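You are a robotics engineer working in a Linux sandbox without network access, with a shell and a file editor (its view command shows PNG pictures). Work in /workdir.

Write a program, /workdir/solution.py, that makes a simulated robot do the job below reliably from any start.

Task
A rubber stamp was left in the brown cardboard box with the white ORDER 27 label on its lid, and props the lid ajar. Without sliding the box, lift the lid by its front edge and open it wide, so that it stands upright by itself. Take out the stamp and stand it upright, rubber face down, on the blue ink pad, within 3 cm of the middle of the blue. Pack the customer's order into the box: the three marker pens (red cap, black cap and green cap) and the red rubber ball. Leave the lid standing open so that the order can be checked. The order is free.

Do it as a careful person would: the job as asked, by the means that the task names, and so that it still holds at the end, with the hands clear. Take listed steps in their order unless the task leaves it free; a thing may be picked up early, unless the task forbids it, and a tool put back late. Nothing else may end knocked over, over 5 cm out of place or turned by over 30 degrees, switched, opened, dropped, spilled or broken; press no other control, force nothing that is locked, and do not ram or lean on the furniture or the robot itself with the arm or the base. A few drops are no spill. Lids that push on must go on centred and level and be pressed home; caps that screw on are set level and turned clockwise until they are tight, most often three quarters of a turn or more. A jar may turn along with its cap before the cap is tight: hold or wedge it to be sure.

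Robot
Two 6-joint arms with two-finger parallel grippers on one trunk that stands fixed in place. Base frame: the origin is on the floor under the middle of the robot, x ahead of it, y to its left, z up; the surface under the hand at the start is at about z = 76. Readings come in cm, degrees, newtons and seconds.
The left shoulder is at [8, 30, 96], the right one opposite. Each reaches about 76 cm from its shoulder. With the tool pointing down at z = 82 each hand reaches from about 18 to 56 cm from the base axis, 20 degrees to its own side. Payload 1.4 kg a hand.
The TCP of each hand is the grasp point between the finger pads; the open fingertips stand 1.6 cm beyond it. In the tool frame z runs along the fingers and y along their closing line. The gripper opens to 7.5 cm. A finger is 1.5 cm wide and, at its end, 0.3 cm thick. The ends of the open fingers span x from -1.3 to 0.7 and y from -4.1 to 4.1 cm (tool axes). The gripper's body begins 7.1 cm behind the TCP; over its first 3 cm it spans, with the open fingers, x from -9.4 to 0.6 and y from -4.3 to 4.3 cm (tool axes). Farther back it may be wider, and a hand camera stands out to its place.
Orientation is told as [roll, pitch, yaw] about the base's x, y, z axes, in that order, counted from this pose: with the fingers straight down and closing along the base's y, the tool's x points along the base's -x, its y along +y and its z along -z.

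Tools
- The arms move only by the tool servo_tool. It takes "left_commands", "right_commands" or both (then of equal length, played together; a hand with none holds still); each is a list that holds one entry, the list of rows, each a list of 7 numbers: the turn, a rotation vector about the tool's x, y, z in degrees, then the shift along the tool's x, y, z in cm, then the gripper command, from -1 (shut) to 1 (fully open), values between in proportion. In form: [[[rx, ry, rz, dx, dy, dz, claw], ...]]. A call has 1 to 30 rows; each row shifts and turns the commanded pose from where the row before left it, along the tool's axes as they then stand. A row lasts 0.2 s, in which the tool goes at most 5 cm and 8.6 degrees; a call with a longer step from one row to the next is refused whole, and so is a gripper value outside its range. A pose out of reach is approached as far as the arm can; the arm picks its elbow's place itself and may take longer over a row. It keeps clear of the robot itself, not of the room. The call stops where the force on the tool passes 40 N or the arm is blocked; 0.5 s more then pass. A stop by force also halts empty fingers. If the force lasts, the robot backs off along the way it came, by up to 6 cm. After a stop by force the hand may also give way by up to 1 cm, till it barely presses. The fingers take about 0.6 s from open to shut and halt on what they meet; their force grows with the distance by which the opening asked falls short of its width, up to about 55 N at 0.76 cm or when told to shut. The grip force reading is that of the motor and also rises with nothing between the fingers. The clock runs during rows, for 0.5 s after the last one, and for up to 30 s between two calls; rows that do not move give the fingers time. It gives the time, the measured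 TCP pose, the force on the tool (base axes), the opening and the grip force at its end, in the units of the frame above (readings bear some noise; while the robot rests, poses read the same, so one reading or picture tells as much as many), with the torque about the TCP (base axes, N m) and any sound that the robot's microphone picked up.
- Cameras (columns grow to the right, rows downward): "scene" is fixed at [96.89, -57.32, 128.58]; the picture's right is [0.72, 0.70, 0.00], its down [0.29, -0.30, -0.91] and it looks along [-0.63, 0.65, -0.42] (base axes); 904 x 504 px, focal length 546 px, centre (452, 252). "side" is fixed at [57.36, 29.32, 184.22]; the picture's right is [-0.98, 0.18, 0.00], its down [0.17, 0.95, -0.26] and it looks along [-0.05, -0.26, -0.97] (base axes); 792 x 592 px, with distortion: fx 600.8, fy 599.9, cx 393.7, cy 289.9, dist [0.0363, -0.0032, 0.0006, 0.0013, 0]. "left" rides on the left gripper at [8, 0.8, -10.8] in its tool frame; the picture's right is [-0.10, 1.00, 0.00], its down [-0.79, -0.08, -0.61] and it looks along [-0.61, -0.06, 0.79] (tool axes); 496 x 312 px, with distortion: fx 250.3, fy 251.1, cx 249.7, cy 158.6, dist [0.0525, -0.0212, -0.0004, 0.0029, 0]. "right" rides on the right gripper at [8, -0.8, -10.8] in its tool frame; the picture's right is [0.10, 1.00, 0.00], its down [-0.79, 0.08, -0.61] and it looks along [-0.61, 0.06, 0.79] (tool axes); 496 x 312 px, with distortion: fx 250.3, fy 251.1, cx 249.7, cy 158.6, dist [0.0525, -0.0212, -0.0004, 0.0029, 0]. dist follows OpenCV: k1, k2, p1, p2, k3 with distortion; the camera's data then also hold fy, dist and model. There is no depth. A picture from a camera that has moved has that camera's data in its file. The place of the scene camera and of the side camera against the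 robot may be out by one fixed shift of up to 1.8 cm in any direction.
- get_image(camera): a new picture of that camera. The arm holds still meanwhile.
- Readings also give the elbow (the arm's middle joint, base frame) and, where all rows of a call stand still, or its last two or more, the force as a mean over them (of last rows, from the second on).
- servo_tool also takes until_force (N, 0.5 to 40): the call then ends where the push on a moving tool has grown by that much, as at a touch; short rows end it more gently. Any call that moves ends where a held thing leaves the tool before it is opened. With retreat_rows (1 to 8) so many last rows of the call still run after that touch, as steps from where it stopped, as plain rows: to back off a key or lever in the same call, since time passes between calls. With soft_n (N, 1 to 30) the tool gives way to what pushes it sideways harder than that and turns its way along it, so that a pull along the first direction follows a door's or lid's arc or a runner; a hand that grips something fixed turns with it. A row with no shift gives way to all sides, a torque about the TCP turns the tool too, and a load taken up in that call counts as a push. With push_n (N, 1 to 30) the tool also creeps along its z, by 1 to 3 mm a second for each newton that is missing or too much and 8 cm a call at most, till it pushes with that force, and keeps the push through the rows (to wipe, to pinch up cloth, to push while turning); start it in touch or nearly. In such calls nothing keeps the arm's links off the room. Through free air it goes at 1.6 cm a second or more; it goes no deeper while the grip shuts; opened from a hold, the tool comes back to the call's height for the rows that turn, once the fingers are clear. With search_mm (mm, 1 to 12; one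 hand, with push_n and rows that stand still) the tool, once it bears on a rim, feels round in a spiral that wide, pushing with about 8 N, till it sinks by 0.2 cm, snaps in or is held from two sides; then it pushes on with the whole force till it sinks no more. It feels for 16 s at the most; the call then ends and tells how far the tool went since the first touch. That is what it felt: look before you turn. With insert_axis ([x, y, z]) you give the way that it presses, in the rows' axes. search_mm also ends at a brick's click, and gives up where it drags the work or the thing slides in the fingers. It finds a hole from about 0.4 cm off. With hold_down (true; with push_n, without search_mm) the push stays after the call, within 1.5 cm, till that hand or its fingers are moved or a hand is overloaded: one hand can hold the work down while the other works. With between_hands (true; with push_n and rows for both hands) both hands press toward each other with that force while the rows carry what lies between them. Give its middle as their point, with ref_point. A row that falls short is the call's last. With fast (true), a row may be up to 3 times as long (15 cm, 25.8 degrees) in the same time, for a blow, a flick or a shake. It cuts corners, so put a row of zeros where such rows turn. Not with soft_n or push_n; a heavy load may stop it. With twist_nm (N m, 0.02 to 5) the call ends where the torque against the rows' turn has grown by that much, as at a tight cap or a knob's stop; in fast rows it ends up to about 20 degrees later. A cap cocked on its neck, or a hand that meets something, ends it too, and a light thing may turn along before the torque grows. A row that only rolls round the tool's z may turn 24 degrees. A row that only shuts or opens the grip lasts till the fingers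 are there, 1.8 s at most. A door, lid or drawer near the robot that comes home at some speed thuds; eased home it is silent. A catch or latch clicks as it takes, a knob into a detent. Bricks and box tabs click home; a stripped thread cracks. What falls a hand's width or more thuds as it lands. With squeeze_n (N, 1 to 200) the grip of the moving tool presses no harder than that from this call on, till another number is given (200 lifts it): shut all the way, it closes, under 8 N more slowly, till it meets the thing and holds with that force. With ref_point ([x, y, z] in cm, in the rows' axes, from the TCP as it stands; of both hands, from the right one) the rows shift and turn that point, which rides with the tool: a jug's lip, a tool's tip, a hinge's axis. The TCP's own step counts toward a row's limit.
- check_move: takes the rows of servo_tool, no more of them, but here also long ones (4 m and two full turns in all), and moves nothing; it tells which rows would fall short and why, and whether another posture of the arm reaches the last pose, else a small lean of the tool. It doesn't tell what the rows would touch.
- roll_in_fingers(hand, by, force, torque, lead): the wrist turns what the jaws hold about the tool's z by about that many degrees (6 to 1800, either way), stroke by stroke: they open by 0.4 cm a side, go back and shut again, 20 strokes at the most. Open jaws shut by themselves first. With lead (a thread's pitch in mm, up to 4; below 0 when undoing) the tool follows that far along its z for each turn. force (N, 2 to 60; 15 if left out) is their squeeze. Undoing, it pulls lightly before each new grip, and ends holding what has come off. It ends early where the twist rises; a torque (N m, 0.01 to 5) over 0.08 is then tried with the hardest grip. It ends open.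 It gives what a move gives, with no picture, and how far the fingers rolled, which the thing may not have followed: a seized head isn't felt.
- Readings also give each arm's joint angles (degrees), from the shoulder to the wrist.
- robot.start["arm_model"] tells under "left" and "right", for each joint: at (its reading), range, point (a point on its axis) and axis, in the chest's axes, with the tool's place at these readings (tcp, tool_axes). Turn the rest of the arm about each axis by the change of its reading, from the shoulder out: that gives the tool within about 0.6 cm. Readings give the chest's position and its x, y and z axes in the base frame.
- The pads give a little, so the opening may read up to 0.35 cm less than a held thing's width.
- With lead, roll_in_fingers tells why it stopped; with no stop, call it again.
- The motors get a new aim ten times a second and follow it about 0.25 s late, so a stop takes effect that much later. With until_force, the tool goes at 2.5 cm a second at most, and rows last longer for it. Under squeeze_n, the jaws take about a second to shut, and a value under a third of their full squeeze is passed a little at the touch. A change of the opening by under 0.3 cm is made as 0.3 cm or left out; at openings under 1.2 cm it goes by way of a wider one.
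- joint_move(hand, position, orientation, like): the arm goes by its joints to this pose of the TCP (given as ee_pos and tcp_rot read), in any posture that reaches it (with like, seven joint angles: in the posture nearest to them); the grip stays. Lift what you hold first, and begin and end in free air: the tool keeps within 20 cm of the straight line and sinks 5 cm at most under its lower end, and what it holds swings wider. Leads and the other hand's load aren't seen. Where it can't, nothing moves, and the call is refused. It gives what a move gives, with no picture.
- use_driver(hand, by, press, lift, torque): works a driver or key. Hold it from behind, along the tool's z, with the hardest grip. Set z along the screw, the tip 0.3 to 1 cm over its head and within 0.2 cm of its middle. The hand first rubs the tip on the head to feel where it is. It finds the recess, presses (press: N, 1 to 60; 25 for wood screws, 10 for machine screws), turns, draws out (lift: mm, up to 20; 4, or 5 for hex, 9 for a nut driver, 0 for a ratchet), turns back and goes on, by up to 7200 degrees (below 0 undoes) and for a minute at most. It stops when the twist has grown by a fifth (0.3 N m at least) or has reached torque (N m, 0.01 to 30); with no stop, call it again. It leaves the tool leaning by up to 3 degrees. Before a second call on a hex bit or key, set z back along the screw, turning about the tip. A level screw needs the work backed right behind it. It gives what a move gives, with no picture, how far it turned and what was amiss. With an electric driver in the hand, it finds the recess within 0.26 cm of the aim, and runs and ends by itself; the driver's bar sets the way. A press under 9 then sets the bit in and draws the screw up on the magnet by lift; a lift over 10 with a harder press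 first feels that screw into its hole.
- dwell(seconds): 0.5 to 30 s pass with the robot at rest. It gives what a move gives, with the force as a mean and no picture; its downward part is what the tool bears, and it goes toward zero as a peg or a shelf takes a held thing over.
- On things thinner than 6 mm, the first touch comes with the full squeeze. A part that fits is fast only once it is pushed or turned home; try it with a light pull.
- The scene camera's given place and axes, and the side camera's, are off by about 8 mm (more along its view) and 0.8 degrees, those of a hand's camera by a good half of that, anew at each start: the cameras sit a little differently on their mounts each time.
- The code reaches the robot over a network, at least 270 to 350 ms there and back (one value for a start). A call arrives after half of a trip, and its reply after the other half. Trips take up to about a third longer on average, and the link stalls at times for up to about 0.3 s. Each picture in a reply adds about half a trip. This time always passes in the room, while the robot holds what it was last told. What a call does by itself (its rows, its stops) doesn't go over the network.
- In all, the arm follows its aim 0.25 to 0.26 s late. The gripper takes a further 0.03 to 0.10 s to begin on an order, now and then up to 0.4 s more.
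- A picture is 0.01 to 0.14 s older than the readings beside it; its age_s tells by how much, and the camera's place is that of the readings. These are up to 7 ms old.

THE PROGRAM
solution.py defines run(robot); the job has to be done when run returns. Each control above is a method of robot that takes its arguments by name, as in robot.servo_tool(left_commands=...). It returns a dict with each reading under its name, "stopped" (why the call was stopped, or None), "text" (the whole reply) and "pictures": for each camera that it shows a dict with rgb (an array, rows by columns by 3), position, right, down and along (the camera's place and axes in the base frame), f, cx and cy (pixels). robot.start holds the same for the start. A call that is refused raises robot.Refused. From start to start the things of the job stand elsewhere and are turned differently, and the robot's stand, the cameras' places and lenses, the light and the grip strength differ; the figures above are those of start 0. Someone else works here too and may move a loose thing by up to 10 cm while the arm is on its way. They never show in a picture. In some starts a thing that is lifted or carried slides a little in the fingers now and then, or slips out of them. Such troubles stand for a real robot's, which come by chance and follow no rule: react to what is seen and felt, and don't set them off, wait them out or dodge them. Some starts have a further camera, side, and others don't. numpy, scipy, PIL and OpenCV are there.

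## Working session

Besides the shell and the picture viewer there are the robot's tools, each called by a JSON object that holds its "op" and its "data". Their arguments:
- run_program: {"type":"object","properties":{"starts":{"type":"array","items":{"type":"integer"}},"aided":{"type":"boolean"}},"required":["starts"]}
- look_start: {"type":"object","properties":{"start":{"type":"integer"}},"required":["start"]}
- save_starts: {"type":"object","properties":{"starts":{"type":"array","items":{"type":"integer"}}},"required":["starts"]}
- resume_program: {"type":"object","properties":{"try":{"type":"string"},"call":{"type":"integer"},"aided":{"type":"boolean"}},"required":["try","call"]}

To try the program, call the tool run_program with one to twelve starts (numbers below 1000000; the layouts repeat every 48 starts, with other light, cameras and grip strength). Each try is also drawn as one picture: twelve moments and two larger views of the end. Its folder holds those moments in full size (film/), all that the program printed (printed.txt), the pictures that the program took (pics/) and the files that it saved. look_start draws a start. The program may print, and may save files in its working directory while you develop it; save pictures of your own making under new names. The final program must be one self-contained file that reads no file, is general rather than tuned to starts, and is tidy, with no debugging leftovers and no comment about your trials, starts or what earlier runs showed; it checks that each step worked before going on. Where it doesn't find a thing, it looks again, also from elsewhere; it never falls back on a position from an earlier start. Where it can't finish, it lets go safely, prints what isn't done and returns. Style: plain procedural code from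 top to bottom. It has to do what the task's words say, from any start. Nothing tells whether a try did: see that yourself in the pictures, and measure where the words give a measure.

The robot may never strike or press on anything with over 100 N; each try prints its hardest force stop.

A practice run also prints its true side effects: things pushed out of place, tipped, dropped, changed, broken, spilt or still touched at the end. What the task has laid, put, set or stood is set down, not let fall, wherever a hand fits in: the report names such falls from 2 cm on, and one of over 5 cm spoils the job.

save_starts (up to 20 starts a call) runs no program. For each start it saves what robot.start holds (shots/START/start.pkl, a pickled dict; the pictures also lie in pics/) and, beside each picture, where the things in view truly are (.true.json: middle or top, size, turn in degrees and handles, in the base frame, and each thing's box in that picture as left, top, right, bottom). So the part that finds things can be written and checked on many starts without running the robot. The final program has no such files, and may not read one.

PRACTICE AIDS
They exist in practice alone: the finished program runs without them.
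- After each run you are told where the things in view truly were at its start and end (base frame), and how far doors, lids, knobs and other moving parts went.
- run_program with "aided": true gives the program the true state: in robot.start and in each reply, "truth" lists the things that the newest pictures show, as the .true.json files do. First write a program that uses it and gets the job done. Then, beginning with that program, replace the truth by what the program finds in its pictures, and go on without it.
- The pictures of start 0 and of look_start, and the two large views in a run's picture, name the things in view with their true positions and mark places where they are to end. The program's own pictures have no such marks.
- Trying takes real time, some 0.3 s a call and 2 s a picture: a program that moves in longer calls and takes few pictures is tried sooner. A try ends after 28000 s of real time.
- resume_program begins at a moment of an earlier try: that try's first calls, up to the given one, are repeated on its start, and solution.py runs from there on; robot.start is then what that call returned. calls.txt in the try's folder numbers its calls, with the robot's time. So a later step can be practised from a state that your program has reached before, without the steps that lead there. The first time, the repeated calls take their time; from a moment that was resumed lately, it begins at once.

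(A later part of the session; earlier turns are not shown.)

```bash
cd /workdir; cat src/f_things.py src/c_cam.py; cat dev/hooks.py
```

```text
# ---------------------------------------------------------------- finding things in pictures
# A shape is a list of outline samples (where the colour changes), spots of known colour, and balls that fill it.

PENS = ('red pen', 'black pen', 'green pen')
ORDER = ('ball',) + PENS
NAMES = ('pad', 'stamp') + ORDER
KNOB_HEIGHT, PAD_HEIGHT, TRAY_FLOOR = 6.2, 1.45, 0.2

# Least and greatest log(red/green), log(blue/green), log(red/blue) and log(green) of a colour.
COLOURS = {'white': ((-0.1, -0.12, -0.13, 4.2), (0.1, 0.1, 0.16, 9)),
           'red': ((0.33, -0.25, 0.3, 0), (9, 0.2, 9, 9)),
           'green': ((-9, -9, -0.4, 0), (-0.14, -0.12, 0.3, 9)),
           'black': ((-0.09, -0.11, -0.13, 0), (0.12, 0.12, 0.16, 4.85)),
           'ball': ((0.2, -9, 0.45, 0), (9, 0.25, 9, 9)),
           'blue': ((-9, 0.2, -9, 0), (-0.1, 9, -0.42, 9)),
           'wood': ((0.16, -0.8, 0.41, 0), (0.6, -0.21, 1.3, 9)),
           'card': ((0.02, -0.45, 0.15, 0), (0.35, -0.1, 0.7, 9))}

# How a colour stands out from the ground: two sets of weights for the log colours, and the most that any other edge counts.
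CONTRASTS = {'white': (0, 0, 4, -5, 0, 5, -1), 'red': (3, -3, 0) * 2 + (-1,), 'green': (-3, 6, -3) * 2 + (-1,),
             'black': (0,) * 6 + (1,), 'ball': (4, -2, -2, 0, -0.8, -0.8, -1), 'blue': (-3.5, 0, 3.5) * 2 + (-1,),
             'wood': (5, 0, -5) * 2 + (0.7,), 'card': (0,) * 6 + (1,)}


def round_edge(colour, axis, stations, turns=(0, 180), bulge=0.0):
    """Outline samples of a round part at (distance along the axis, radius); turn 90 is the axis' end."""
    return [np.r_[np.multiply(axis, t), axis, r, np.radians(turn), bulge, np.zeros(6), CONTRASTS[colour]]
            for t, r in stations for turn in turns]


def straight_edge(colour, a, b, spacing, faces=(0, 0, 0, 0, 0, 0)):
    """Samples of an edge; with the normals of its two faces, it counts only where it bounds the view of the part."""
    P, D, _ = wire([(a, b, UP)], spacing)
    return [np.r_[p, d, 0, 0, 0, faces, CONTRASTS[colour]] for p, d in zip(P, D)]


def brick_edges(colour, middle, half, spacing):
    rows, axes = [], np.eye(3)
    for i, j, k in ((0, 1, 2), (1, 2, 0), (2, 0, 1)):
        for a, b in itertools.product((-1, 1), repeat=2):
            centre = middle + (a * axes[j] + b * axes[k]) * half
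            if half[i] > 0.5:
                rows += straight_edge(colour, centre - axes[i] * half, centre + axes[i] * half, spacing, np.r_[a * axes[j], b * axes[k]])
    return rows


def make_shape(outline, spots, balls=(), rests=(), yaws=(0,), plain=1.0):
    """Rests are the turns and heights in which the thing can lie; plain is the share of it that is sure to show its colour."""
    return {'outline': np.array(outline), 'spots': [(colour, np.array(P, float)) for colour, P in spots], 'plain': plain,
            'balls': np.array(balls, float), 'rests': rests, 'yaws': np.array(yaws, float)}


def pen_shape(colour):
    """x runs along the pen towards its cap."""
    x = [1, 0, 0]
    outline = (round_edge('white', x, [(t, 0.87) for t in np.linspace(-5.4, 1.5, 7)])
               + round_edge('white', x, [(-5.9, 0)], (270, 270), 0.87) + round_edge('white', x, [(2.0, 0)], (90, 90), 0.9)
               + round_edge(colour, x, [(t, 0.93) for t in (2.7, 3.7, 4.7, 5.7)]) + round_edge(colour, x, [(5.85, 0.9)], (60, 120)))
    spots = [('white', [(t, 0, 0.4) for t in (0, -1.2, -3.5, -4.6, 1)]), (colour, [(t, 0, 0.3) for t in (3, 3.8, 4.6, 5.4, 6)])]
    return make_shape(outline, spots, [(t, 0, 0, 0.92) for t in np.linspace(-5.85, 5.85, 11)],
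                      [(np.eye(3), 0.9)], range(0, 360, 10))


def stamp_shape():
    """The origin is the middle of the knob, z runs from the rubber to the knob and x along the block."""
    outline = (round_edge('wood', UP, [(0, 1.53)], range(-22, 203, 22)) + round_edge('wood', UP, [(-1.4, 1.2), (-2.3, 0.85), (-3.3, 0.7)])
               + brick_edges('wood', np.array([0, 0, -5.12]), np.array([3.0, 1.42, 0.72]), 1.1))
    spots = [('wood', [(0, 0, 0), (0.6, 0, 0), (-0.6, 0, 0), (0, 0.6, 0), (0, -0.6, 0), (0, 0, -1.5)]),
             ('wood', [(x, y, -4.6) for x in (-2.2, -1.2, 1.2, 2.2) for y in (-0.7, 0.7)])]
    balls = [(0, 0, 0, 1.55), (0, 0, -1.5, 1.2), (0, 0, -3, 0.8)] + [(x, y, -5.3, 0.9) for x in (-2.2, -0.75, 0.75, 2.2) for y in (-0.6, 0.6)]
    return make_shape(outline, spots, balls, [(np.eye(3), KNOB_HEIGHT), (rot([90, 0, 0]), 1.52), (rot([0, 109, 0]), 1.52)], range(0, 360, 15))


def tray_shape():
    x, y, z = TRAY_FRONT, TRAY_HALF, TRAY_WALL
    edges = [([x, -10, 0], [x, 10, 0])]
    for k in (-1, 1):
        edges += [([x, k * 2.4, z], [x, k * 10.2, z]), ([-19.5, k * y, z - 0.15], [-2.7, k * y, z - 0.15]),
                  ([-22.5, k * y, 0], [-1.5, k * y, 0]), ([x, k * y, 0.3], [x, k * y, z - 0.5]), ([-2.2, k * y, 5.1], [-0.4, k * y, 1])]
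    return make_shape([row for a, b in edges for row in straight_edge('card', a, b, 1.5)],
                      [('card', [(u, v, 2) for u in (-21, -15, -9, -3) for v in (-8.5, 0, 8.5)])])


def lid_shape():
    edges = [([LID_FRONT, -11, LID_TOP], [LID_FRONT, 11, LID_TOP]), (LID_EDGE - [0, 9.3, 0], LID_EDGE + [0, 9.3, 0])]
    for k in (-1, 1):
        corner = LID_CORNER * [1, k, 1]
        edges += [([LID_FRONT, k * LID_HALF, LID_TOP], [-8, k * LID_HALF, LID_TOP]), ([-21.7, k * LID_SKIRT, 0.41], [-8, k * LID_SKIRT, 0.41]),
                  (LID_EDGE + [0, k * 9.6, 0], corner), ([-21.7, k * LID_SKIRT, 0.41], corner), (corner, [LID_FRONT, k * LID_HALF, LID_TOP])]
    return make_shape([row for a, b in edges for row in straight_edge('card', a, b, 1.3)],
                      [('card', [(-23, y, z) for y in (-9, -6, 0, 6, 9) for z in (1.5, 5.5)])])


SHAPES = {name: pen_shape(name.split()[0]) for name in PENS}
SHAPES['stamp'], SHAPES['tray'], SHAPES['lid'] = stamp_shape(), tray_shape(), lid_shape()
SHAPES['ball'] = make_shape(round_edge('ball', [0.6, 0.64, 0.48], [(0, 2.25)], range(0, 360, 15)),
                            [('ball', 1.9 * unit(list(itertools.product((-1, 0, 1), repeat=3))))], [(0, 0, 0, 2.25)], [(np.eye(3), 2.25)], plain=0.45)
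SHAPES['pad'] = make_shape(brick_edges('blue', np.zeros(3), np.array([4.8, 2.9, 0.02]), 1.0),
                           [('blue', [(x, y, 0) for x in (0, -3.5, 3.5) for y in (0, -1.8, 1.8)])], (), [(np.eye(3), PAD_HEIGHT)], range(0, 180, 10))


def screened(blocks, origin, P):
    """Which points lie behind a block, seen from the origin."""
    behind = np.zeros(P.shape[:-1], bool)
    P = P - 0.7 * unit(P - origin)
    for T, half, rounding in blocks:
        a, half = apply(T, origin), half + rounding
        d = apply(T, P) - a + 1e-9
        near, far = (-half * np.sign(d) - a) / d, (half * np.sign(d) - a) / d
        behind |= np.maximum(near.max(-1), 0) < np.minimum(far.min(-1), 1)
    return behind


def overlaps(balls, origins, P):
    """Which lines of sight through the points meet one of the balls."""
    centres = balls[:, :3] - origins
    along = unit(P - origins) @ np.swapaxes(centres, -1, -2)
    return ((centres ** 2).sum(-1)[:, None] - along ** 2 < balls[:, 3] ** 2).any(-1)


def colours_at(cam, P):
    """Balanced log colours at points (poses by samples), and which of them the picture shows."""
    if 'log' not in cam:
        gain = np.exp(-np.median(S['casts'].get(cam['name'], [np.zeros(3)]), 0))
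        cam['log'] = np.log(np.minimum(cam['rgb'] * gain, 255 * gain.min()) + 12).astype(np.float32)
    uv = project(cam, P).astype(np.float32)
    found = [cv2.remap(cam['log'], part[..., 0], part[..., 1], cv2.INTER_LINEAR) for part in np.array_split(uv, len(uv) // 30000 + 1)]
    return np.concatenate(found), in_view(cam, uv, 1)


def has_colour(L, colour):
    low, high = COLOURS[colour]
    features = L @ np.array([[1, -1, 0], [0, -1, 1], [1, 0, -1], [0, 1, 0]]).T
    return np.clip(0.5 + np.minimum(features - low, high - features).min(-1) / 0.06, 0, 1)


def judge(cam, shape, T, step, screens):
    """For poses T: the score, the share of the outline in view, how well that is marked, and the worst colour match."""
    rows, origin = shape['outline'], cam['T'][:3, 3]
    centre, axis, radius, turn, bulge, one, two, first, second, most = np.split(rows, [3, 6, 7, 8, 9, 12, 15, 18, 21], axis=1)
    sight = centre - apply(inv(T), origin[None])
    step = np.maximum(step, 1.3 * np.linalg.norm(sight, axis=-1, keepdims=True) / cam['K'][0, 0])
    sight = unit(sight)
    side = unit(np.cross(axis, sight))
    out = np.cos(turn) * side + np.sin(turn) * np.cross(sight, side)
    out *= np.where((out * (one + two)).sum(-1, keepdims=True) < 0, -1, 1)
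    counts = (sight * one).sum(-1) * (sight * two).sum(-1) <= 0
    edge = centre + radius * out + bulge * np.cross(axis, side)
    if shape is SHAPES['stamp']:
        counts &= ~overlaps(shape['balls'], apply(inv(T), origin[None]), edge + 0.35 * out)
    (inner, shown), (outer, beside) = (colours_at(cam, apply(T, edge + k * step * out)) for k in (-1, 1))
    shown &= beside & counts & ~screened(screens, origin, apply(T, edge))
    change = inner - outer
    plain = np.abs(change).mean(-1) * 4 + np.abs(change[..., 0] - change[..., 2]) * 4
    marked = np.max([(change * first).sum(-1), (change * second).sum(-1), np.minimum(plain, most[:, 0])], 0).clip(-0.5, 1)
    score = (np.where(shown, marked, 0.35) * counts).sum(1) / counts.sum(1)
    worst = np.ones(len(T))
    for colour, P in shape['spots']:
        L, seen = colours_at(cam, apply(T, P))
        seen &= ~screened(screens, origin, apply(T, P))
        match = np.minimum(np.where(seen, has_colour(L, colour), 0.45).mean(1) / shape['plain'], 1)
        score += 0.7 * match / len(shape['spots'])
        worst = np.minimum(worst, match)
    return score, shown.sum(1) / counts.sum(1), (marked * shown).sum(1) / np.maximum(shown.sum(1), 1), worst


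def sharpen(cam, shape, poses, spread, screens, step=0.45):
    """Close in on the best of poses(x), starting round x = 0; returns the pose and its verdict."""
    x, spread = np.zeros(len(spread)), np.array(spread, float)
    for _ in range(8):
        tries = x + spread * PICK.normal(size=(160, len(x)))
        best = tries[np.argsort(-judge(cam, shape, poses(tries), step, screens)[0])[:14]]
        x, spread, step = best.mean(0), 0.3 * spread + 0.7 * best.std(0), max(0.13, 0.8 * step)
    T = poses(x[None])
    return T[0], [v[0] for v in judge(cam, shape, T, 0.35, screens)]


def ring(centre, radius):
    return centre + np.vstack([np.zeros(3), rot(np.arange(0, 360, 30)[:, None] * UP) @ [radius, 0, 0]])


def slid(T):
    """Poses near T, shifted in x and y and turned about the vertical."""
    return lambda x: pose(rot(x[:, 2:] * UP) @ T[:3, :3], T[:3, 3] + x * [1, 1, 0])


def in_tray(P, margin=0.0):
    Q = apply(inv(S['box']), P)
    return (Q[..., 0] > TRAY_FRONT + margin) & (Q[..., 0] < -margin) & (np.abs(Q[..., 1]) < TRAY_HALF - margin)


def support(P):
    """Height of what a thing stands on at these places."""
    z = TABLE + TRAY_FLOOR * in_tray(P)
    if 'pad' in S['things']:
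        z = z + PAD_HEIGHT * (np.abs(apply(inv(S['things']['pad']), P)[..., :2]) < [5.5, 3.6]).all(-1)
    return z


def screens_for(cam, name=None):
    """What may stand between this camera and the thing that is looked for."""
    screens = box_blocks() + [b for hand in SIDE if hand != cam['hand'] for b in arm_blocks(hand)]
    screens += [b for tall in ('stamp', 'ball') if tall != name and tall in S['things'] for b in thing_blocks(tall, S['things'][tall])]
    for hand in SIDE:
        if S[hand]['holds'] not in (None, name):
            screens += thing_blocks(S[hand]['holds'], where(hand) @ inv(S[hand]['grip']))
    return screens


def convincing(verdict, share, marked=0.84, colour=0.55):
    return verdict[1] > share and verdict[2] > marked and verdict[3] > colour


def find(cam, name, centre, reach, share=0.55):
    """The pose of a thing that rests within reach of the centre, or None.

    A wide search asks for a better match. What is out of view is not held against the thing's last pose."""
    shape, screens = SHAPES[name], screens_for(cam, name)
    steps = np.arange(-reach, reach + 0.1, 0.5)
    grid = np.stack(np.broadcast_arrays(centre[0] + steps[:, None], centre[1] + steps, 0.0), -1).reshape(-1, 3)
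    allowed = (grid[:, 0] > 15) | (np.abs(grid[:, 1]) > 42)
    for spot in [] if cam['hand'] else S['empty'].get(name, []):
        allowed &= np.linalg.norm(grid[:, :2] - spot[:2], axis=1) > 4
    grid = grid[allowed]
    ground, found = (TABLE if name == 'pad' else support(grid)), []
    for R, height in shape['rests'] if len(grid) else ():
        grid[:, 2] = ground + height
        L, shown = colours_at(cam, grid[:, None] + ring(np.zeros(3), {'pad': 2.5, 'ball': 1.2}.get(name, 0))[::3])
        P = grid[((has_colour(L, shape['spots'][0][0]) > 0.5) & shown).any(1) | (reach < 3)]
        T = pose(rot(shape['yaws'][:, None] * UP) @ R, P[:, None]).reshape(-1, 4, 4)
        for colour, spots in shape['spots'][::-1]:
            if len(T):
                L, shown = colours_at(cam, apply(T, spots[::2]))
                T = T[np.where(shown, has_colour(L, colour), 0.5).mean(1) > 0.45 * shape['plain']]
        if not len(T):
            continue
        T = T[PICK.permutation(len(T))[:30000]]
        score = np.concatenate([judge(cam, shape, part, 0.5, screens)[0] for part in np.array_split(T, len(T) // 3000 + 1)])
        for _ in range(2):
            best = T[score.argmax()]
            if score.max() > 0.75:
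                found.append(sharpen(cam, shape, slid(best), (0.4, 0.4, 6), screens))
            score[np.linalg.norm(T[:, :3, 3] - best[:3, 3], axis=1) < 2] = 0
    last = S['things'].get(name)
    if last is not None:
        found.append(sharpen(cam, shape, slid(last), (0.35, 0.35, 3), screens))
        found[-1][1][0] += 1.04 - found[-1][1][1]
    found.sort(key=lambda f: -f[1][0] - 0.1 * f[0][2, 2])
    found and dbg('find', name, cam['name'], *[(T[:3, 3].round(1), round(yaw_of(T)), np.array(v)) for T, v in found[:1]])  # dbg
    return next((T for T, verdict in found if convincing(verdict, share, *((0.72, 0.4) if reach < 3 else ()))), None)


# ---------------------------------------------------------------- pictures

def camera(picture):
    R = Rotation.from_matrix(np.array([picture['right'], picture['down'], picture['along']], float).T).as_matrix()
    K = np.array([[picture['f'], 0, picture['cx']], [0, picture.get('fy', picture['f']), picture['cy']], [0, 0, 1.0]])
    rgb = np.asarray(picture['rgb'])[..., :3].astype(np.float32)
    return {'T': pose(R, picture['position']), 'K': K, 'dist': np.array(picture.get('dist', np.zeros(5)), float),
            'rgb': cv2.GaussianBlur(rgb, (0, 0), 0.6), 'hidden': np.zeros(rgb.shape[:2], bool), 'hand': None}


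def project(cam, P, T=None):
    """Pixels of points; T stands in for the camera's own pose."""
    Q = apply(inv(cam['T'] if T is None else T), P)
    depth = np.maximum(Q[..., 2], 1e-3)
    x, y = Q[..., 0] / depth, Q[..., 1] / depth
    k1, k2, p1, p2, k3 = cam['dist']
    r2 = np.minimum(x * x + y * y, 2.0)
    gain = 1 + r2 * (k1 + r2 * (k2 + r2 * k3))
    near = x * x + y * y < 2.0
    u = x * gain + near * (2 * p1 * x * y + p2 * (r2 + 2 * x * x))
    v = y * gain + near * (p1 * (r2 + 2 * y * y) + 2 * p2 * x * y)
    K = cam['K']
    return np.clip(np.stack([K[0, 0] * u + K[0, 2], K[1, 1] * v + K[1, 2]], -1), -5000, 5000)


def rays(cam, uv):
    flat = cv2.undistortPoints(np.asarray(uv, float).reshape(-1, 1, 2), cam['K'], cam['dist']).reshape(-1, 2)
    return unit(np.c_[flat, np.ones(len(flat))] @ cam['T'][:3, :3].T)


def on_plane(cam, uv, z):
    d, eye = rays(cam, uv), cam['T'][:3, 3]
    return eye + d * (z - eye[2]) / np.minimum(d[:, 2:], -1e-3)


def in_view(cam, uv, margin=3):
    """Which pixels lie inside the picture and are not covered by the gripper."""
    h, w = cam['hidden'].shape
    u, v = np.round(uv[..., 0]).astype(int), np.round(uv[..., 1]).astype(int)
    inside = (u >= margin) & (u < w - margin) & (v >= margin) & (v < h - margin)
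    return inside & ~cam['hidden'][v.clip(0, h - 1), u.clip(0, w - 1)]


def sample(image, uv):
    at = [uv[..., 1], uv[..., 0]]
    if image.ndim == 2:
        return map_coordinates(image, at, order=1, mode='nearest')
    return np.stack([map_coordinates(image[..., k], at, order=1, mode='nearest') for k in range(image.shape[2])], -1)


def top_view(cam, z, centre, half, cell):
    """The picture redrawn on a level plane: colours, where they are valid, and the place of each cell."""
    steps = np.arange(-half, half + cell / 2, cell)
    P = np.stack(np.broadcast_arrays(centre[0] + steps[:, None], centre[1] + steps[None, :], z), -1)
    uv = project(cam, P)
    flat = uv.astype(np.float32)
    return cv2.remap(cam['rgb'], flat[..., 0], flat[..., 1], cv2.INTER_LINEAR), in_view(cam, uv, 1), P


def warmth(rgb):
    return (rgb[..., 0] - rgb[..., 2]) / (rgb.sum(-1) + 30)


def wire(segments, spacing):
    """Points, directions and outward normals along (start, end, normal) segments."""
    P, D, N = [], [], []
    for a, b, normal in segments:
        a, b = np.array(a, float), np.array(b, float)
        n = max(1, int(np.linalg.norm(b - a) / spacing))
        P.append(a + (b - a) * (np.arange(n)[:, None] + 0.5) / n)
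        D.append(np.tile(unit(b - a), (n, 1)))
        N.append(np.tile(unit(normal), (n, 1)))
    return np.vstack(P), np.vstack(D), np.vstack(N)


def match_edges(cam, image, T, P, D, reach, least=4.0):
    """Across each model edge point, the strongest edge within reach pixels: found, pixel, normal."""
    uv = project(cam, P, T)
    along = unit(project(cam, P + 0.1 * D, T) - uv)
    normal = along[:, ::-1] * [1, -1]
    offsets = np.arange(-reach - 0.5, reach + 0.51, 0.25)
    Q = uv[:, None] + normal[:, None] * offsets[:, None]
    profile = sum(sample(image, Q + along[:, None] * e) for e in (-1.5, 0, 1.5)).reshape(len(P), len(offsets), -1) / 3
    strength = np.linalg.norm(profile[:, 4:] - profile[:, :-4], axis=-1)
    offsets = offsets[2:-2]
    peak = (strength[:, 1:-1] >= strength[:, 2:]) & (strength[:, 1:-1] >= strength[:, :-2])
    best = 1 + (peak * strength[:, 1:-1] * np.exp(-0.5 * (offsets[1:-1] / reach) ** 2)).argmax(1)
    rows = np.arange(len(P))
    hit = uv + normal * offsets[best][:, None]
    return peak[rows, best - 1] & (strength[rows, best] > least) & in_view(cam, hit), hit, normal




# ---- development only
import pickle as _pk, traceback as _tb, time as _tm
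_LOG = []; _OUT = []; _CAMS = []
np.set_printoptions(suppress=True, precision=2, linewidth=200)
def dbg(*a):
    _OUT.append('[%d %.0fs] ' % (len(_LOG), S['reply']['time']) + ' '.join(str(round(x, 2) if isinstance(x, float) else x) for x in a).replace('np.float64', '').replace('np.int64', '').replace('array', '').replace(',  ', ' ').replace(', ', ' '))
class _Rec:
    def __init__(s, r): s.r = r; s.start = r.start; s.Refused = r.Refused
    def __getattr__(s, n):
        def call(**k):
            out = getattr(s.r, n)(**k)
            _LOG.append((n, k, dict(out)))
            if out.get('stopped'): dbg('STOPPED', out['stopped'])
            for l in out['text'].split('\n'):
                if 'sound' in l.lower() or 'heard' in l.lower(): dbg('SOUND', l)
            return out
        return call
def _state():
    o = {k: v for k, v in S.items() if k not in ('robot', 'views', 'reply')}
    for h in SIDE: o[h] = {k: v for k, v in S[h].items() if k not in ('pictures', 'lens')}
    return _pk.dumps(o)
_look = look
def look(name):
    cam = _look(name); _CAMS.append((len(_LOG), _state())); return cam
_run = run
def run(robot):
    t = _tm.process_time()
    try: _run(_Rec(robot))
    except Exception:
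        _OUT.append(_tb.format_exc()); print(_tb.format_exc()[-600:])
    _OUT.append('cpu %.0f' % (_tm.process_time() - t))
    open('out.txt', 'w').write('\n'.join(_OUT) + '\n')
    _pk.dump((dict(robot.start), _LOG), open('log.pkl', 'wb'))
    _pk.dump(dict(_CAMS), open('states.pkl', 'wb'))
```

```bash
cd /workdir; ls runs/018_start74 | head -30; grep -n "" runs/018_start74/out.txt | cut -c1-200 | awk 'NR>60' | grep -v "^[0-9]*: *$" | head -150
```

```text
calls.txt
film
film.png
log.pkl
out.txt
pics
printed.txt
solution.py
states.pkl
61:[112 304s] at [0.09 0.03 0.  ]
62:[113 306s] closed 3.01 37.8
63:[115 309s] grip stamp 3.01 [0.  0.2 0. ] [1.49 0.71 0.97 1.  ] [1.44 0.68 0.93 1.  ]
64:[115 309s] place stamp pad 1.22 [-106.8   -28.3    44.87    7.55] tilt 22.47
65:[117 316s] grip stamp 3.01 [0. 0. 0.] [1.46 0.68 0.96 1.  ] [1.46 0.68 0.96 1.  ]
66:[117 316s] find pad left (([50.1 29.9 77.4]) 70 ([1.83 0.5  1.   0.88]))
67:[120 323s] down [-0.04 -0.12  0.02]
68:[126 333s] find pad left (([50.1 29.9 77.4]) 71 ([1.58 0.86 0.95 0.76]))
69:[126 333s] find black pen left (([58.5 9.5 76.9]) -119 ([1.74 1.   1.   1.  ]))
70:[126 333s] find stamp left (([50.2 29.6 83.6]) -108 ([1.74 1.   1.   1.  ]))
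71:[128 338s] find ball left (([41.2 15.3 78.2]) -1 ([1.74 1.   1.   1.  ]))
72:[128 338s] find red pen left (([48.8 7.3 76.9]) -1 ([1.75 0.96 1.   1.  ]))
73:[128 338s] find black pen left (([58.7 9.5 76.9]) -119 ([1.66 0.79 1.   0.56]))
74:[129 345s] plan ball right tray 6.07 7.0 tilt 46.88
75:[131 352s] find pad right (([50.6 30.3 77.4]) 72 ([1.34 0.89 0.74 0.71]))
76:[131 352s] find ball right (([42.  16.1 78.2]) 2 ([1.72 1.   0.98 1.  ]))
77:[131 352s] find stamp right (([51.  30.6 83.6]) -103 ([1.73 1.   0.99 0.99]))
78:[133 360s] find ball right (([42.8 16.1 78.2]) 5 ([1.7  1.   0.96 1.  ]))
79:[133 360s] find red pen right (([50.2 7.5 76.9]) -1 ([1.56 0.93 0.93 0.8 ]))
80:[136 365s] find ball right (([42.9 16.4 78.2]) 1 ([1.67 1.   0.93 1.  ]))
81:[136 365s] find red pen right (([47.8 7.6 76.9]) -180 ([1.57 0.96 0.89 1.  ]))
82:[137 369s] plan ball right tray 7.85 7.0 tilt 43.77
83:[140 376s] find pad right (([50.7 29.8 77.4]) 75 ([1.57 0.68 0.83 0.76]))
84:[140 376s] find pad right (([50.8 30.2 77.4]) 75 ([1.56 0.68 0.82 0.76]))
85:[140 376s] find ball right (([42.4 15.7 78.2]) 0 ([1.74 1.   1.   1.  ]))
86:[140 376s] find red pen right (([49.7 7.3 76.9]) 1 ([1.68 1.   0.98 1.  ]))
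87:[140 376s] find black pen right (([59.8 9.5 76.9]) -122 ([1.72 1.   0.98 1.  ]))
88:[140 376s] find stamp right (([51.3 29.9 83.6]) -110 ([1.73 1.   0.99 0.99]))
89:[140 376s] plan ball right tray 8.82 7.0 tilt 31.58
90:[142 386s] find ball right (([41.8 16.1 78.2]) -5 ([1.67 1.   0.93 1.  ]))
91:[144 390s] find ball right (([42.1 16.3 78.2]) -4 ([1.68 1.   0.94 1.  ]))
92:[145 394s] at [-0.02 -0.1   0.01]
93:[146 397s] closed 4.03 18.9
94:[148 399s] grip ball 4.03 [-0.4  0.2  0. ] [1.37 0.58 0.96 0.94] [1.16 0.54 0.55 1.  ]
95:[148 399s] place ball tray 5.34 [-38.19 -17.31   6.54   2.35] tilt 39.72
96:[150 406s] grip ball 4.03 [-0.2  0.   0. ] [1.4  0.54 1.   1.  ] [1.35 0.54 0.98 0.94]
97:[151 406s] tray side 0 [0.93 1.23 0.3 ] [1.15 0.46 0.99 0.72]
98:[154 414s] down [-0.12 -0.02 -0.07]
99:[160 426s] find red pen right (([49.5 7.8 76.9]) -3 ([1.78 0.79 1.   0.89]))
100:[160 426s] find black pen right (([59.4 9.7 76.9]) -116 ([1.69 1.   0.95 1.  ]))
101:[160 426s] find ball right (([60.7 -9.2 78.4]) -32 ([1.74 1.   1.   1.  ]))
102:[163 438s] find red pen left (([48.8 7.2 76.9]) -1 ([1.74 1.   1.   1.  ]))
103:[163 438s] find black pen left (([58.7 9.2 76.9]) -120 ([1.74 1.   1.   1.  ]))
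104:[164 444s] plan red pen right tray 4.79 4.4 tilt 40.39
105:[166 451s] find red pen right (([49.2 7.9 76.9]) 0 ([1.71 1.   0.97 1.  ]))
106:[166 451s] find black pen right (([59.5 9.8 76.9]) -114 ([1.69 1.   0.95 1.  ]))
107:[168 458s] find red pen right (([49.2 8.1 76.9]) -4 ([0.43 0.96 0.16 0.  ]))
108:[168 458s] plan red pen right tray 5.08 4.4 tilt 37.34
109:[170 463s] find red pen right (([49.5 6.8 76.9]) -1 ([0.28 1.   0.05 0.  ]))
110:[170 463s] find red pen right (([49.4 14.5 76.9]) 10 ([1.7 1.  1.  1. ]))
111:[170 463s] find black pen right (([59.6 9.4 76.9]) -121 ([1.71 0.68 0.96 0.67]))
112:[170 463s] find black pen right (([59.6 9.4 76.9]) -121 ([1.71 0.68 0.96 0.67]))
113:[170 463s] find ball right (([61.  -9.7 78.4]) -29 ([1.81 0.54 0.84 1.  ]))
114:[170 463s] find ball right (([60.9 -9.6 78.4]) -31 ([1.82 0.54 0.85 1.  ]))
115:[170 463s] plan red pen right tray 4.92 4.4 tilt 45.66
116:[172 470s] find red pen right (([51.3 14.9 76.9]) 11 ([1.67 1.   0.97 1.  ]))
117:[174 474s] find red pen right (([48.2 14.3 76.9]) -169 ([1.57 0.96 0.89 1.  ]))
118:[175 477s] plan red pen right tray 5.41 4.4 tilt 42.19
119:[178 483s] find pad right (([50.6 30.2 77.4]) 73 ([1.6  0.68 0.88 0.76]))
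120:[178 483s] find pad right (([50.5 30.3 77.4]) 72 ([1.64 0.64 0.91 0.76]))
121:[178 483s] find red pen right (([49.4 14.5 76.9]) 10 ([1.7 1.  1.  1. ]))
122:[178 483s] find black pen right (([59.7 9.5 76.9]) -121 ([1.71 1.   0.97 1.  ]))
123:[178 483s] find stamp right (([51.1 30.  83.6]) -113 ([1.74 1.   1.   1.  ]))
124:[178 483s] plan red pen right tray 5.67 4.4 tilt 46.58
125:[180 492s] find red pen right (([51.  14.9 76.9]) 11 ([1.67 1.   0.93 1.  ]))
126:[182 495s] find red pen right (([48.4 14.4 76.9]) -170 ([1.57 0.96 0.89 1.  ]))
127:[183 498s] plan red pen right tray 5.19 4.4 tilt 43.84
128:[186 504s] find pad right (([50.7 30.3 77.4]) 71 ([1.56 0.68 0.83 0.76]))
129:[186 504s] find pad right (([50.7 30.3 77.4]) 71 ([1.56 0.68 0.83 0.76]))
130:[186 504s] find red pen right (([49.4 14.5 76.9]) 11 ([1.7 1.  1.  1. ]))
131:[186 504s] find black pen right (([59.8 9.4 76.9]) -122 ([1.7  1.   0.96 1.  ]))
132:[186 504s] find stamp right (([51.4 30.3 83.6]) -112 ([1.74 1.   1.   1.  ]))
133:[186 504s] TROUBLE see_to the red pen cannot be got between the fingers
134:[192 521s] find red pen left (([48.7 14.3 76.9]) 11 ([1.74 1.   1.   1.  ]))
135:[192 521s] find black pen left (([58.6 9.3 76.9]) -120 ([1.74 1.   1.   1.  ]))
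136:[193 526s] plan red pen right tray 4.98 4.4 tilt 42.17
137:[195 534s] find pad right (([50.5 30.6 77.4]) 75 ([1.62 0.68 0.91 0.76]))
138:[195 534s] find pad right (([50.5 30.6 77.4]) 75 ([1.62 0.68 0.91 0.76]))
139:[195 534s] find red pen right (([49.3 14.8 76.9]) 10 ([1.72 1.   0.98 1.  ]))
140:[197 541s] find red pen right (([51.9 15.1 76.9]) 12 ([1.62 1.   0.92 1.  ]))
141:[197 541s] plan red pen right tray 5.31 4.4 tilt 44.94
142:[199 546s] find pad right (([50.8 30.2 77.4]) 71 ([1.56 0.68 0.82 0.76]))
143:[199 546s] find pad right (([50.8 30.3 77.4]) 72 ([1.56 0.68 0.82 0.76]))
144:[199 546s] find red pen right (([49.6 14.5 76.9]) 11 ([1.74 1.   1.   1.  ]))
145:[199 546s] find black pen right (([59.8 9.3 76.9]) -123 ([1.7  1.   0.96 1.  ]))
146:[199 546s] find stamp right (([51.8 30.4 83.6]) -110 ([1.74 1.   1.   0.99]))
147:[201 554s] find red pen right (([51.6 15.1 76.9]) 13 ([1.65 1.   0.95 1.  ]))
148:[204 558s] find red pen right (([48.2 14.4 76.9]) -169 ([1.57 0.93 0.91 1.  ]))
149:[205 562s] plan red pen right tray 5.56 4.4 tilt 45.35
150:[208 568s] find red pen right (([49.6 14.4 76.9]) 10 ([1.7 1.  1.  1. ]))
151:[208 568s] find black pen right (([59.8 9.4 76.9]) -122 ([1.74 0.93 0.97 1.  ]))
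152:[208 568s] find stamp right (([51.6 30.3 83.6]) -110 ([1.74 1.   1.   1.  ]))
153:[208 568s] plan red pen right tray 5.44 4.4 tilt 41.78
154:[210 576s] find red pen right (([50.7 15.  76.9]) 12 ([1.69 1.   0.95 1.  ]))
155:[212 579s] find red pen right (([48.2 14.3 76.9]) -169 ([1.57 1.   0.87 1.  ]))
156:[213 582s] plan red pen right tray 5.4 4.4 tilt 43.09
157:[216 588s] find pad right (([50.9 30.2 77.4]) 72 ([1.65 0.68 0.95 0.76]))
158:[216 588s] find pad right (([50.9 30.2 77.4]) 72 ([1.65 0.68 0.95 0.76]))
159:[216 588s] find red pen right (([49.5 14.5 76.9]) 10 ([1.7 1.  1.  1. ]))
160:[216 588s] find black pen right (([59.9 9.4 76.9]) -122 ([1.7  0.96 0.94 1.  ]))
161:[216 588s] find stamp right (([51.4 30.1 83.6]) -111 ([1.74 1.   1.   1.  ]))
162:[216 588s] plan red pen right tray 5.14 4.4 tilt 44.06
163:[218 596s] find red pen right (([51.5 15.1 76.9]) 13 ([1.65 1.   0.95 1.  ]))
164:[220 600s] find red pen right (([48.2 14.3 76.9]) -170 ([1.57 0.93 0.91 1.  ]))
165:[221 603s] TROUBLE see_to the red pen cannot be got between the fingers
166:[227 618s] find red pen left (([48.8 14.2 76.9]) 11 ([1.7 1.  1.  1. ]))
167:[227 618s] find black pen left (([58.9 9.5 76.9]) -119 ([1.73 1.   0.99 1.  ]))
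168:[227 618s] find ball left (([59.8 -9.4 78.4]) -44 ([1.86 0.67 1.   1.  ]))
169:[227 618s] find ball left (([59.8 -9.4 78.4]) -43 ([1.86 0.67 1.   1.  ]))
170:[228 624s] plan black pen right tray 7.85 4.4 tilt 45.48
171:[231 632s] find black pen right (([59.5 9.4 76.9]) -115 ([1.65 1.   0.91 1.  ]))
172:[233 637s] find red pen right (([49.2 14.8 76.9]) 10 ([1.71 1.   0.97 1.  ]))
173:[233 637s] find black pen right (([60.  10.  76.9]) -115 ([1.74 0.96 0.98 1.  ]))
174:[236 642s] find black pen right (([59.8 10.4 76.9]) -115 ([1.71 1.   0.98 0.96]))
175:[237 646s] at [-0.04 -0.01  0.08]
176:[238 648s] closed 1.87 29.4
177:[239 648s] STOPPED stopped in row 7 (right hand): the held thing left the tool; the commanded pose is now the measured one
178:[239 650s] TROUBLE see_to a move was stopped: stopped in row 7 (right hand): the held thing left the tool; the commanded pose is now the measured one
179:[246 665s] find black pen side (([79.  -3.1 76.9]) -177 ([1.2  0.75 0.89 0.58]))
180:[247 665s] find black pen scene (([ 65.4 -26.6 76.9]) 1 ([0.96 1.   0.26 1.  ]))
181:[247 665s] find black pen scene (([28.  16.7 76.9]) 2 ([1.57 1.   0.87 1.  ]))
182:[249 675s] find red pen left (([48.7 14.5 76.9]) 8 ([1.79 0.64 1.   0.78]))
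183:[249 675s] find red pen left (([48.6 14.6 76.9]) 9 ([1.79 0.64 1.   0.78]))
184:[249 675s] find black pen left (([26.5 16.  76.9]) -1 ([1.31 1.   0.57 1.  ]))
185:[249 675s] find black pen left (([21.2 15.6 76.9]) -140 ([1.35 1.   0.66 0.97]))
186:[251 681s] find red pen left (([48.7 14.6 76.9]) 7 ([1.76 0.71 1.   0.78]))
187:[251 681s] find black pen left (([24.1 19.1 76.9]) 2 ([1.27 1.   0.57 0.98]))
188:[251 681s] find black pen left (([24.2 19.  76.9]) -2 ([1.33 1.   0.63 1.  ]))
189:[253 688s] find black pen left (([25.6 16.8 76.9]) 1 ([1.16 1.   0.53 0.8 ]))
190:[253 688s] find black pen left (([25.1 20.6 76.9]) -39 ([1.18 0.96 0.53 0.87]))
191:[253 688s] TROUBLE see_to the black pen is not to be seen
192:[261 705s] find green pen right (([ 53.  -34.9 76.9]) 0 ([1.74 1.   1.   1.  ]))
193:[262 709s] plan green pen right tray 4.98 4.4 tilt 33.11
194:[264 713s] find green pen right (([ 52.4 -35.  76.9]) -1 ([1.74 1.   1.   1.  ]))
195:[266 716s] find green pen right (([ 52.5 -34.8 76.9]) 0 ([1.69 1.   0.95 0.99]))
196:[270 723s] at [-0.09  0.07  0.08]
197:[271 725s] closed 1.55 26.9
198:[273 728s] grip green pen 1.55 [0. 0. 0.] [1.12 0.32 0.56 1.  ] [1.12 0.32 0.56 1.  ]
199:[273 728s] place green pen tray 1.19 [  0.69 -13.41  -4.69   1.  ] tilt 32.65
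200:[275 733s] grip green pen 1.55 [0.4 0.2 0. ] [1.16 0.39 0.82 0.8 ] [1.03 0.32 0.3  1.  ]
201:[276 733s] tray side 0 [1.03 0.77 0.96] [1.33 0.61 0.97 0.86]
202:[278 740s] down [ 0.03 -0.01  0.16]
203:[284 753s] find green pen right (([ 65.1 -19.8 77.1]) 1 ([1.74 1.   1.   1.  ]))
204:[287 762s] find red pen left (([48.7 14.2 76.9]) 11 ([1.74 1.   1.   1.  ]))
205:[288 767s] plan red pen right tray 7.07 4.4 tilt 42.08
206:[290 774s] find pad right (([50.4 30.8 77.4]) 74 ([1.47 0.75 0.75 0.76]))
207:[290 774s] find red pen right (([49.3 14.9 76.9]) 9 ([1.73 1.   0.99 1.  ]))
208:[292 780s] find red pen right (([50.7 14.9 76.9]) 12 ([1.64 1.   0.94 1.  ]))
209:[294 783s] find red pen right (([48.1 14.3 76.9]) -169 ([1.56 1.   0.86 1.  ]))
210:[295 786s] plan red pen right tray 6.98 4.4 tilt 42.56
```

```bash
cd /workdir; cat dev/t15.py; python dev/t15.py 018_start74:red_pen:170,172,174,180,182 
```

```text
# t15.py run:name:calls ... : overlay of estimate after this look (green) and the one before (magenta)
exec(open('/workdir/dev/replay.py').read())
import sys
ims=[]
def dbg(*a): S['v']=a[3][2]
for arg in sys.argv[1:]:
  run,name,calls=arg.split(':'); R=Run(run); name=name.replace('_',' ')
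  for n in [n for n in sorted(R.states) if any(int(a.split("-")[0])<=n<=int(a.split("-")[-1]) for a in calls.split(','))]:
    c=R.cam(n); T0=S['things'].get(name); S['v']=''
    T=find(c,name,T0[:3,3],2.5,.4)
    if T is None: T=find(c,name,T0[:3,3],13,.7)
    ims.append(zoom(c,[outline_px(c,SHAPES[name],x) for x in (T if T is not None else T0,T0)],T0[:3,3],6 if name=='ball' else 9,t=f"{n} {S['v']} {'' if T is not None else 'NONE'}"))
sheet(ims,4)
```

View /workdir/dev/m.png

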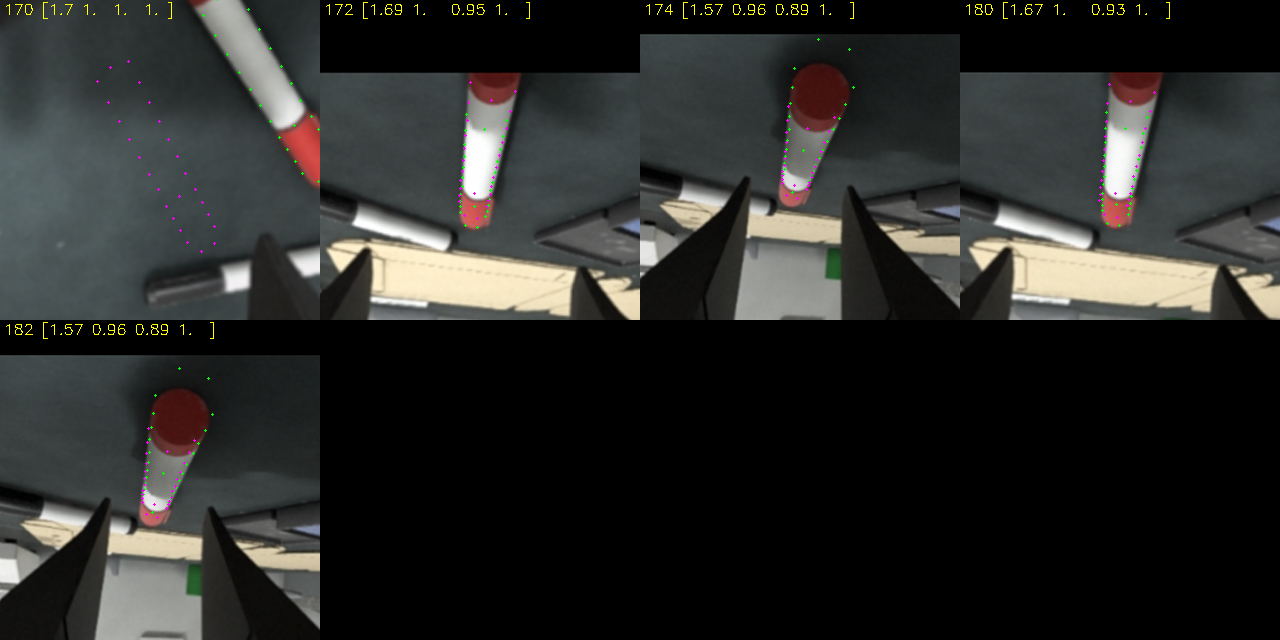

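```bash
cd /workdir; grep -n "TROUBLE\|STOPPED\|closed\|plan \|SOUND" runs/018_start74/out.txt | sed -n '30,200p' | cut -c1-170 | grep -v "plan red"; echo; grep -v "find pad\|find stamp\|calib" runs/018_start93/out.txt | cut -c1-150 | awk '/plan red/{f=1} f' | head -60
```

```text
229:[315 834s] TROUBLE see_to the red pen cannot be got between the fingers
259:[352 933s] TROUBLE see_to the red pen cannot be got between the fingers
272:[363 964s] TROUBLE see_to the black pen is not to be seen
278:[372 991s] plan black pen right tray 8.63 4.4 tilt 45.66
280:[374 998s] plan black pen left bench 16.43 4.4 tilt 11.37
290:[385 1037s] closed 0.0 38.4
291:[385 1037s] TROUBLE see_to the fingers have missed the black pen
321:[424 1137s] TROUBLE see_to the red pen cannot be got between the fingers
325:[431 1158s] plan black pen left bench 17.2 4.4 tilt 11.24
333:[441 1185s] closed 1.47 26.3
342:[456 1216s] plan black pen right tray 7.19 4.4 tilt 37.2
348:[466 1238s] closed 1.57 27.2

[139 400s] plan red pen right tray 9.15 3.2 tilt 46.56
[142 420s] find red pen right (([47.8 17.7 76.9]) -2 ([1.74 1.   1.   1.  ]))
[142 420s] find black pen right (([58.1 19.6 76.9]) -116 ([1.7  1.   0.96 1.  ]))
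[144 427s] find red pen right (([49.2 17.2 76.9]) -3 ([1.62 1.   0.88 1.  ]))
[147 432s] find red pen right (([46.4 17.3 76.9]) -179 ([1.6 1.  0.9 1. ]))
[148 435s] plan red pen right tray 8.68 4.4 tilt 43.9
[151 442s] find red pen right (([47.8 17.1 76.9]) -2 ([1.7 1.  1.  1. ]))
[151 442s] find black pen right (([58.1 19.3 76.9]) -114 ([1.68 1.   0.94 1.  ]))
[151 442s] find ball right (([60.2 1.1 78.4]) -47 ([1.74 1.   1.   1.  ]))
[151 442s] plan red pen right tray 9.3 3.2 tilt 46.06
[153 461s] find red pen right (([49.  17.3 76.9]) -2 ([1.63 1.   0.89 1.  ]))
[155 465s] find red pen right (([46.5 17.3 76.9]) -180 ([1.63 1.   0.93 1.  ]))
[156 468s] plan red pen right tray 8.62 4.4 tilt 47.44
[159 475s] find red pen right (([47.8 17.2 76.9]) 0 ([1.69 1.   0.99 1.  ]))
[159 475s] find black pen right (([57.7 18.9 76.9]) -122 ([1.69 1.   0.95 1.  ]))
[159 475s] find ball right (([60.4 1.  78.4]) -48 ([1.74 1.   1.   1.  ]))
[159 475s] plan red pen right tray 7.98 4.4 tilt 46.38
[161 481s] find red pen right (([48.7 17.2 76.9]) 0 ([1.62 1.   0.89 0.99]))
[163 485s] find red pen right (([46.5 17.2 76.9]) 180 ([1.63 1.   0.93 0.99]))
[164 488s] plan red pen right tray 9.18 4.4 tilt 46.2
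[167 507s] find red pen right (([47.7 17.1 76.9]) 1 ([1.69 1.   0.99 1.  ]))
[167 507s] find black pen right (([57.7 19.  76.9]) -122 ([1.67 1.   0.93 1.  ]))
[167 507s] find ball right (([60.3 1.  78.4]) -45 ([1.74 1.   1.   1.  ]))
[167 507s] TROUBLE see_to the red pen cannot be got between the fingers
[173 522s] find red pen left (([47.7 17.2 76.9]) -1 ([1.74 1.   1.   1.  ]))
[173 522s] find black pen left (([57.5 19.2 76.9]) -120 ([1.73 1.   0.99 1.  ]))
[173 522s] find ball left (([60.  1.3 78.4]) -43 ([1.83 0.75 1.   1.  ]))
[174 527s] plan red pen right tray 9.35 3.2 tilt 46.03
[176 547s] find red pen right (([47.9 17.3 76.9]) 1 ([1.74 1.   1.   1.  ]))
[176 547s] find black pen right (([58.  19.2 76.9]) -116 ([1.71 0.96 0.96 1.  ]))
[179 560s] find red pen right (([49.1 17.4 76.9]) 1 ([1.74 1.   1.   1.  ]))
[183 566s] find red pen right (([46.1 17.4 76.9]) -180 ([1.55 1.   0.85 1.  ]))
[184 570s] plan red pen left tray 9.85 4.4 tilt 46.9
[187 592s] find red pen left (([47.8 17.2 76.9]) -1 ([1.7 1.  1.  1. ]))
[187 592s] find black pen left (([57.5 19.1 76.9]) -120 ([1.74 1.   1.   1.  ]))
[187 592s] find ball left (([60.1 1.3 78.4]) -43 ([1.83 0.75 1.   1.  ]))
[187 592s] plan red pen right tray 9.31 4.4 tilt 45.3
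[191 618s] find red pen right (([47.9 17.4 76.9]) 0 ([1.74 1.   1.   1.  ]))
[191 618s] find black pen right (([58.  19.4 76.9]) -115 ([1.69 1.   0.95 1.  ]))
[193 625s] find red pen right (([48.9 17.3 76.9]) -2 ([1.66 1.   0.92 1.  ]))
[197 631s] find red pen right (([46.3 17.2 76.9]) 180 ([1.6 1.  0.9 1. ]))
[198 634s] plan red pen right tray 8.88 4.4 tilt 47.52
[201 641s] find red pen right (([47.8 17.2 76.9]) 1 ([1.69 1.   0.99 1.  ]))
[201 641s] find black pen right (([57.7 19.  76.9]) -115 ([1.68 1.   0.94 1.  ]))
[201 641s] find ball right (([60.4 1.1 78.4]) -43 ([1.74 1.   1.   1.  ]))
[201 641s] plan red pen right tray 7.69 4.4 tilt 44.79
[203 647s] find red pen right (([48.9 17.3 76.9]) -2 ([1.63 1.   0.89 1.  ]))
[205 651s] find red pen right (([46.2 17.3 76.9]) -180 ([1.63 1.   0.93 1.  ]))
[206 654s] plan red pen right tray 9.3 3.2 tilt 43.96
[209 671s] find red pen right (([47.8 17.1 76.9]) -2 ([1.7 1.  1.  1. ]))
[209 671s] find black pen right (([57.6 19.  76.9]) -116 ([1.67 1.   0.93 1.  ]))
[209 671s] find ball right (([60.3 1.2 78.4]) -48 ([1.84 0.71 1.   1.  ]))
[209 671s] TROUBLE see_to the red pen cannot be got between the fingers
[215 686s] find red pen left (([47.7 17.2 76.9]) 0 ([1.74 1.   1.   1.  ]))
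[215 686s] find black pen left (([57.6 19.1 76.9]) -119 ([1.74 1.   1.   1.  ]))
[215 686s] find ball left (([60.1 1.3 78.4]) -48 ([1.87 0.62 1.   1.  ]))
[215 686s] find ball left (([60.1 1.4 78.4]) -49 ([1.87 0.62 1.   1.  ]))
[216 693s] plan black pen left tray 12.92 4.4 tilt 44.32
[218 704s] find black pen left (([57.9 19.4 76.9]) -115 ([1.72 1.   0.98 1.  ]))
[222 710s] find black pen left (([58.  19.6 76.9]) -116 ([1.71 1.   0.97 1.  ]))
```

```bash
cd /workdir; for r in 018_start87 018_start51 018_start93; do echo == $r; grep -B3 "fell short" runs/$r/out.txt | cut -c1-150; done
```

```text
== 018_start87
[116 345s] find ball right (([41.4 26.9 78.2]) -2 ([1.7  1.   0.96 1.  ]))
[117 349s] at [-0.03 -0.07  0.07]
[118 352s] closed 4.12 18.2
[119 354s] TROUBLE see_to a move was stopped: fell short
--
[174 494s] plan red pen right tray 12.66 3.2 tilt 47.56
[176 514s] find red pen right (([49.1 19.1 76.9]) 2 ([1.69 1.   0.95 1.  ]))
[179 519s] find red pen right (([47.4 18.8 76.9]) -177 ([1.65 1.   1.   0.87]))
[180 522s] TROUBLE see_to a move was stopped: fell short
--
[195 578s] find pad right (([56.8 29.4 77.4]) -1 ([1.68 0.68 0.93 0.82]))
[195 578s] find red pen right (([47.9 19.  76.9]) 1 ([1.74 1.   1.   1.  ]))
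[195 578s] find stamp right (([56.6 30.1 83.6]) -177 ([1.74 1.   1.   1.  ]))
[196 587s] TROUBLE see_to a move was stopped: fell short
--
[255 748s] find pad right (([56.7 29.1 77.4]) -2 ([1.63 0.54 0.88 0.69]))
[255 748s] find pad right (([56.7 29.1 77.4]) -2 ([1.62 0.54 0.88 0.69]))
[255 748s] find red pen right (([47.9 19.  76.9]) 1 ([1.74 1.   1.   1.  ]))
[256 754s] TROUBLE see_to a move was stopped: fell short
--
[265 792s] find pad right (([56.7 29.5 77.4]) 1 ([1.62 0.61 1.   0.63]))
[265 792s] find red pen right (([48.  18.9 76.9]) 2 ([1.74 1.   1.   1.  ]))
[265 792s] find stamp right (([56.6 30.4 83.6]) 10 ([1.68 1.   0.99 0.97]))
[266 802s] TROUBLE see_to a move was stopped: fell short
== 018_start51
[160 422s] find ball left (([53.8 1.3 78.4]) -158 ([1.84 0.71 1.   1.  ]))
[160 422s] find black pen left (([54.7 17.4 76.9]) -115 ([1.71 1.   0.97 1.  ]))
[161 428s] plan black pen left tray 11.43 4.4 tilt 31.56
[162 442s] TROUBLE see_to a move was stopped: fell short
[166 451s] TROUBLE park_both a move was stopped: fell short
== 018_start93
[299 972s] find ball left (([60.1 1.2 78.4]) -50 ([1.89 0.58 1.   1.  ]))
[300 977s] plan red pen right tray 11.86 4.4 tilt 47.39
[302 996s] find red pen right (([48.  17.6 76.9]) -1 ([1.74 1.   1.   1.  ]))
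[303 1001s] TROUBLE see_to a move was stopped: fell short
```

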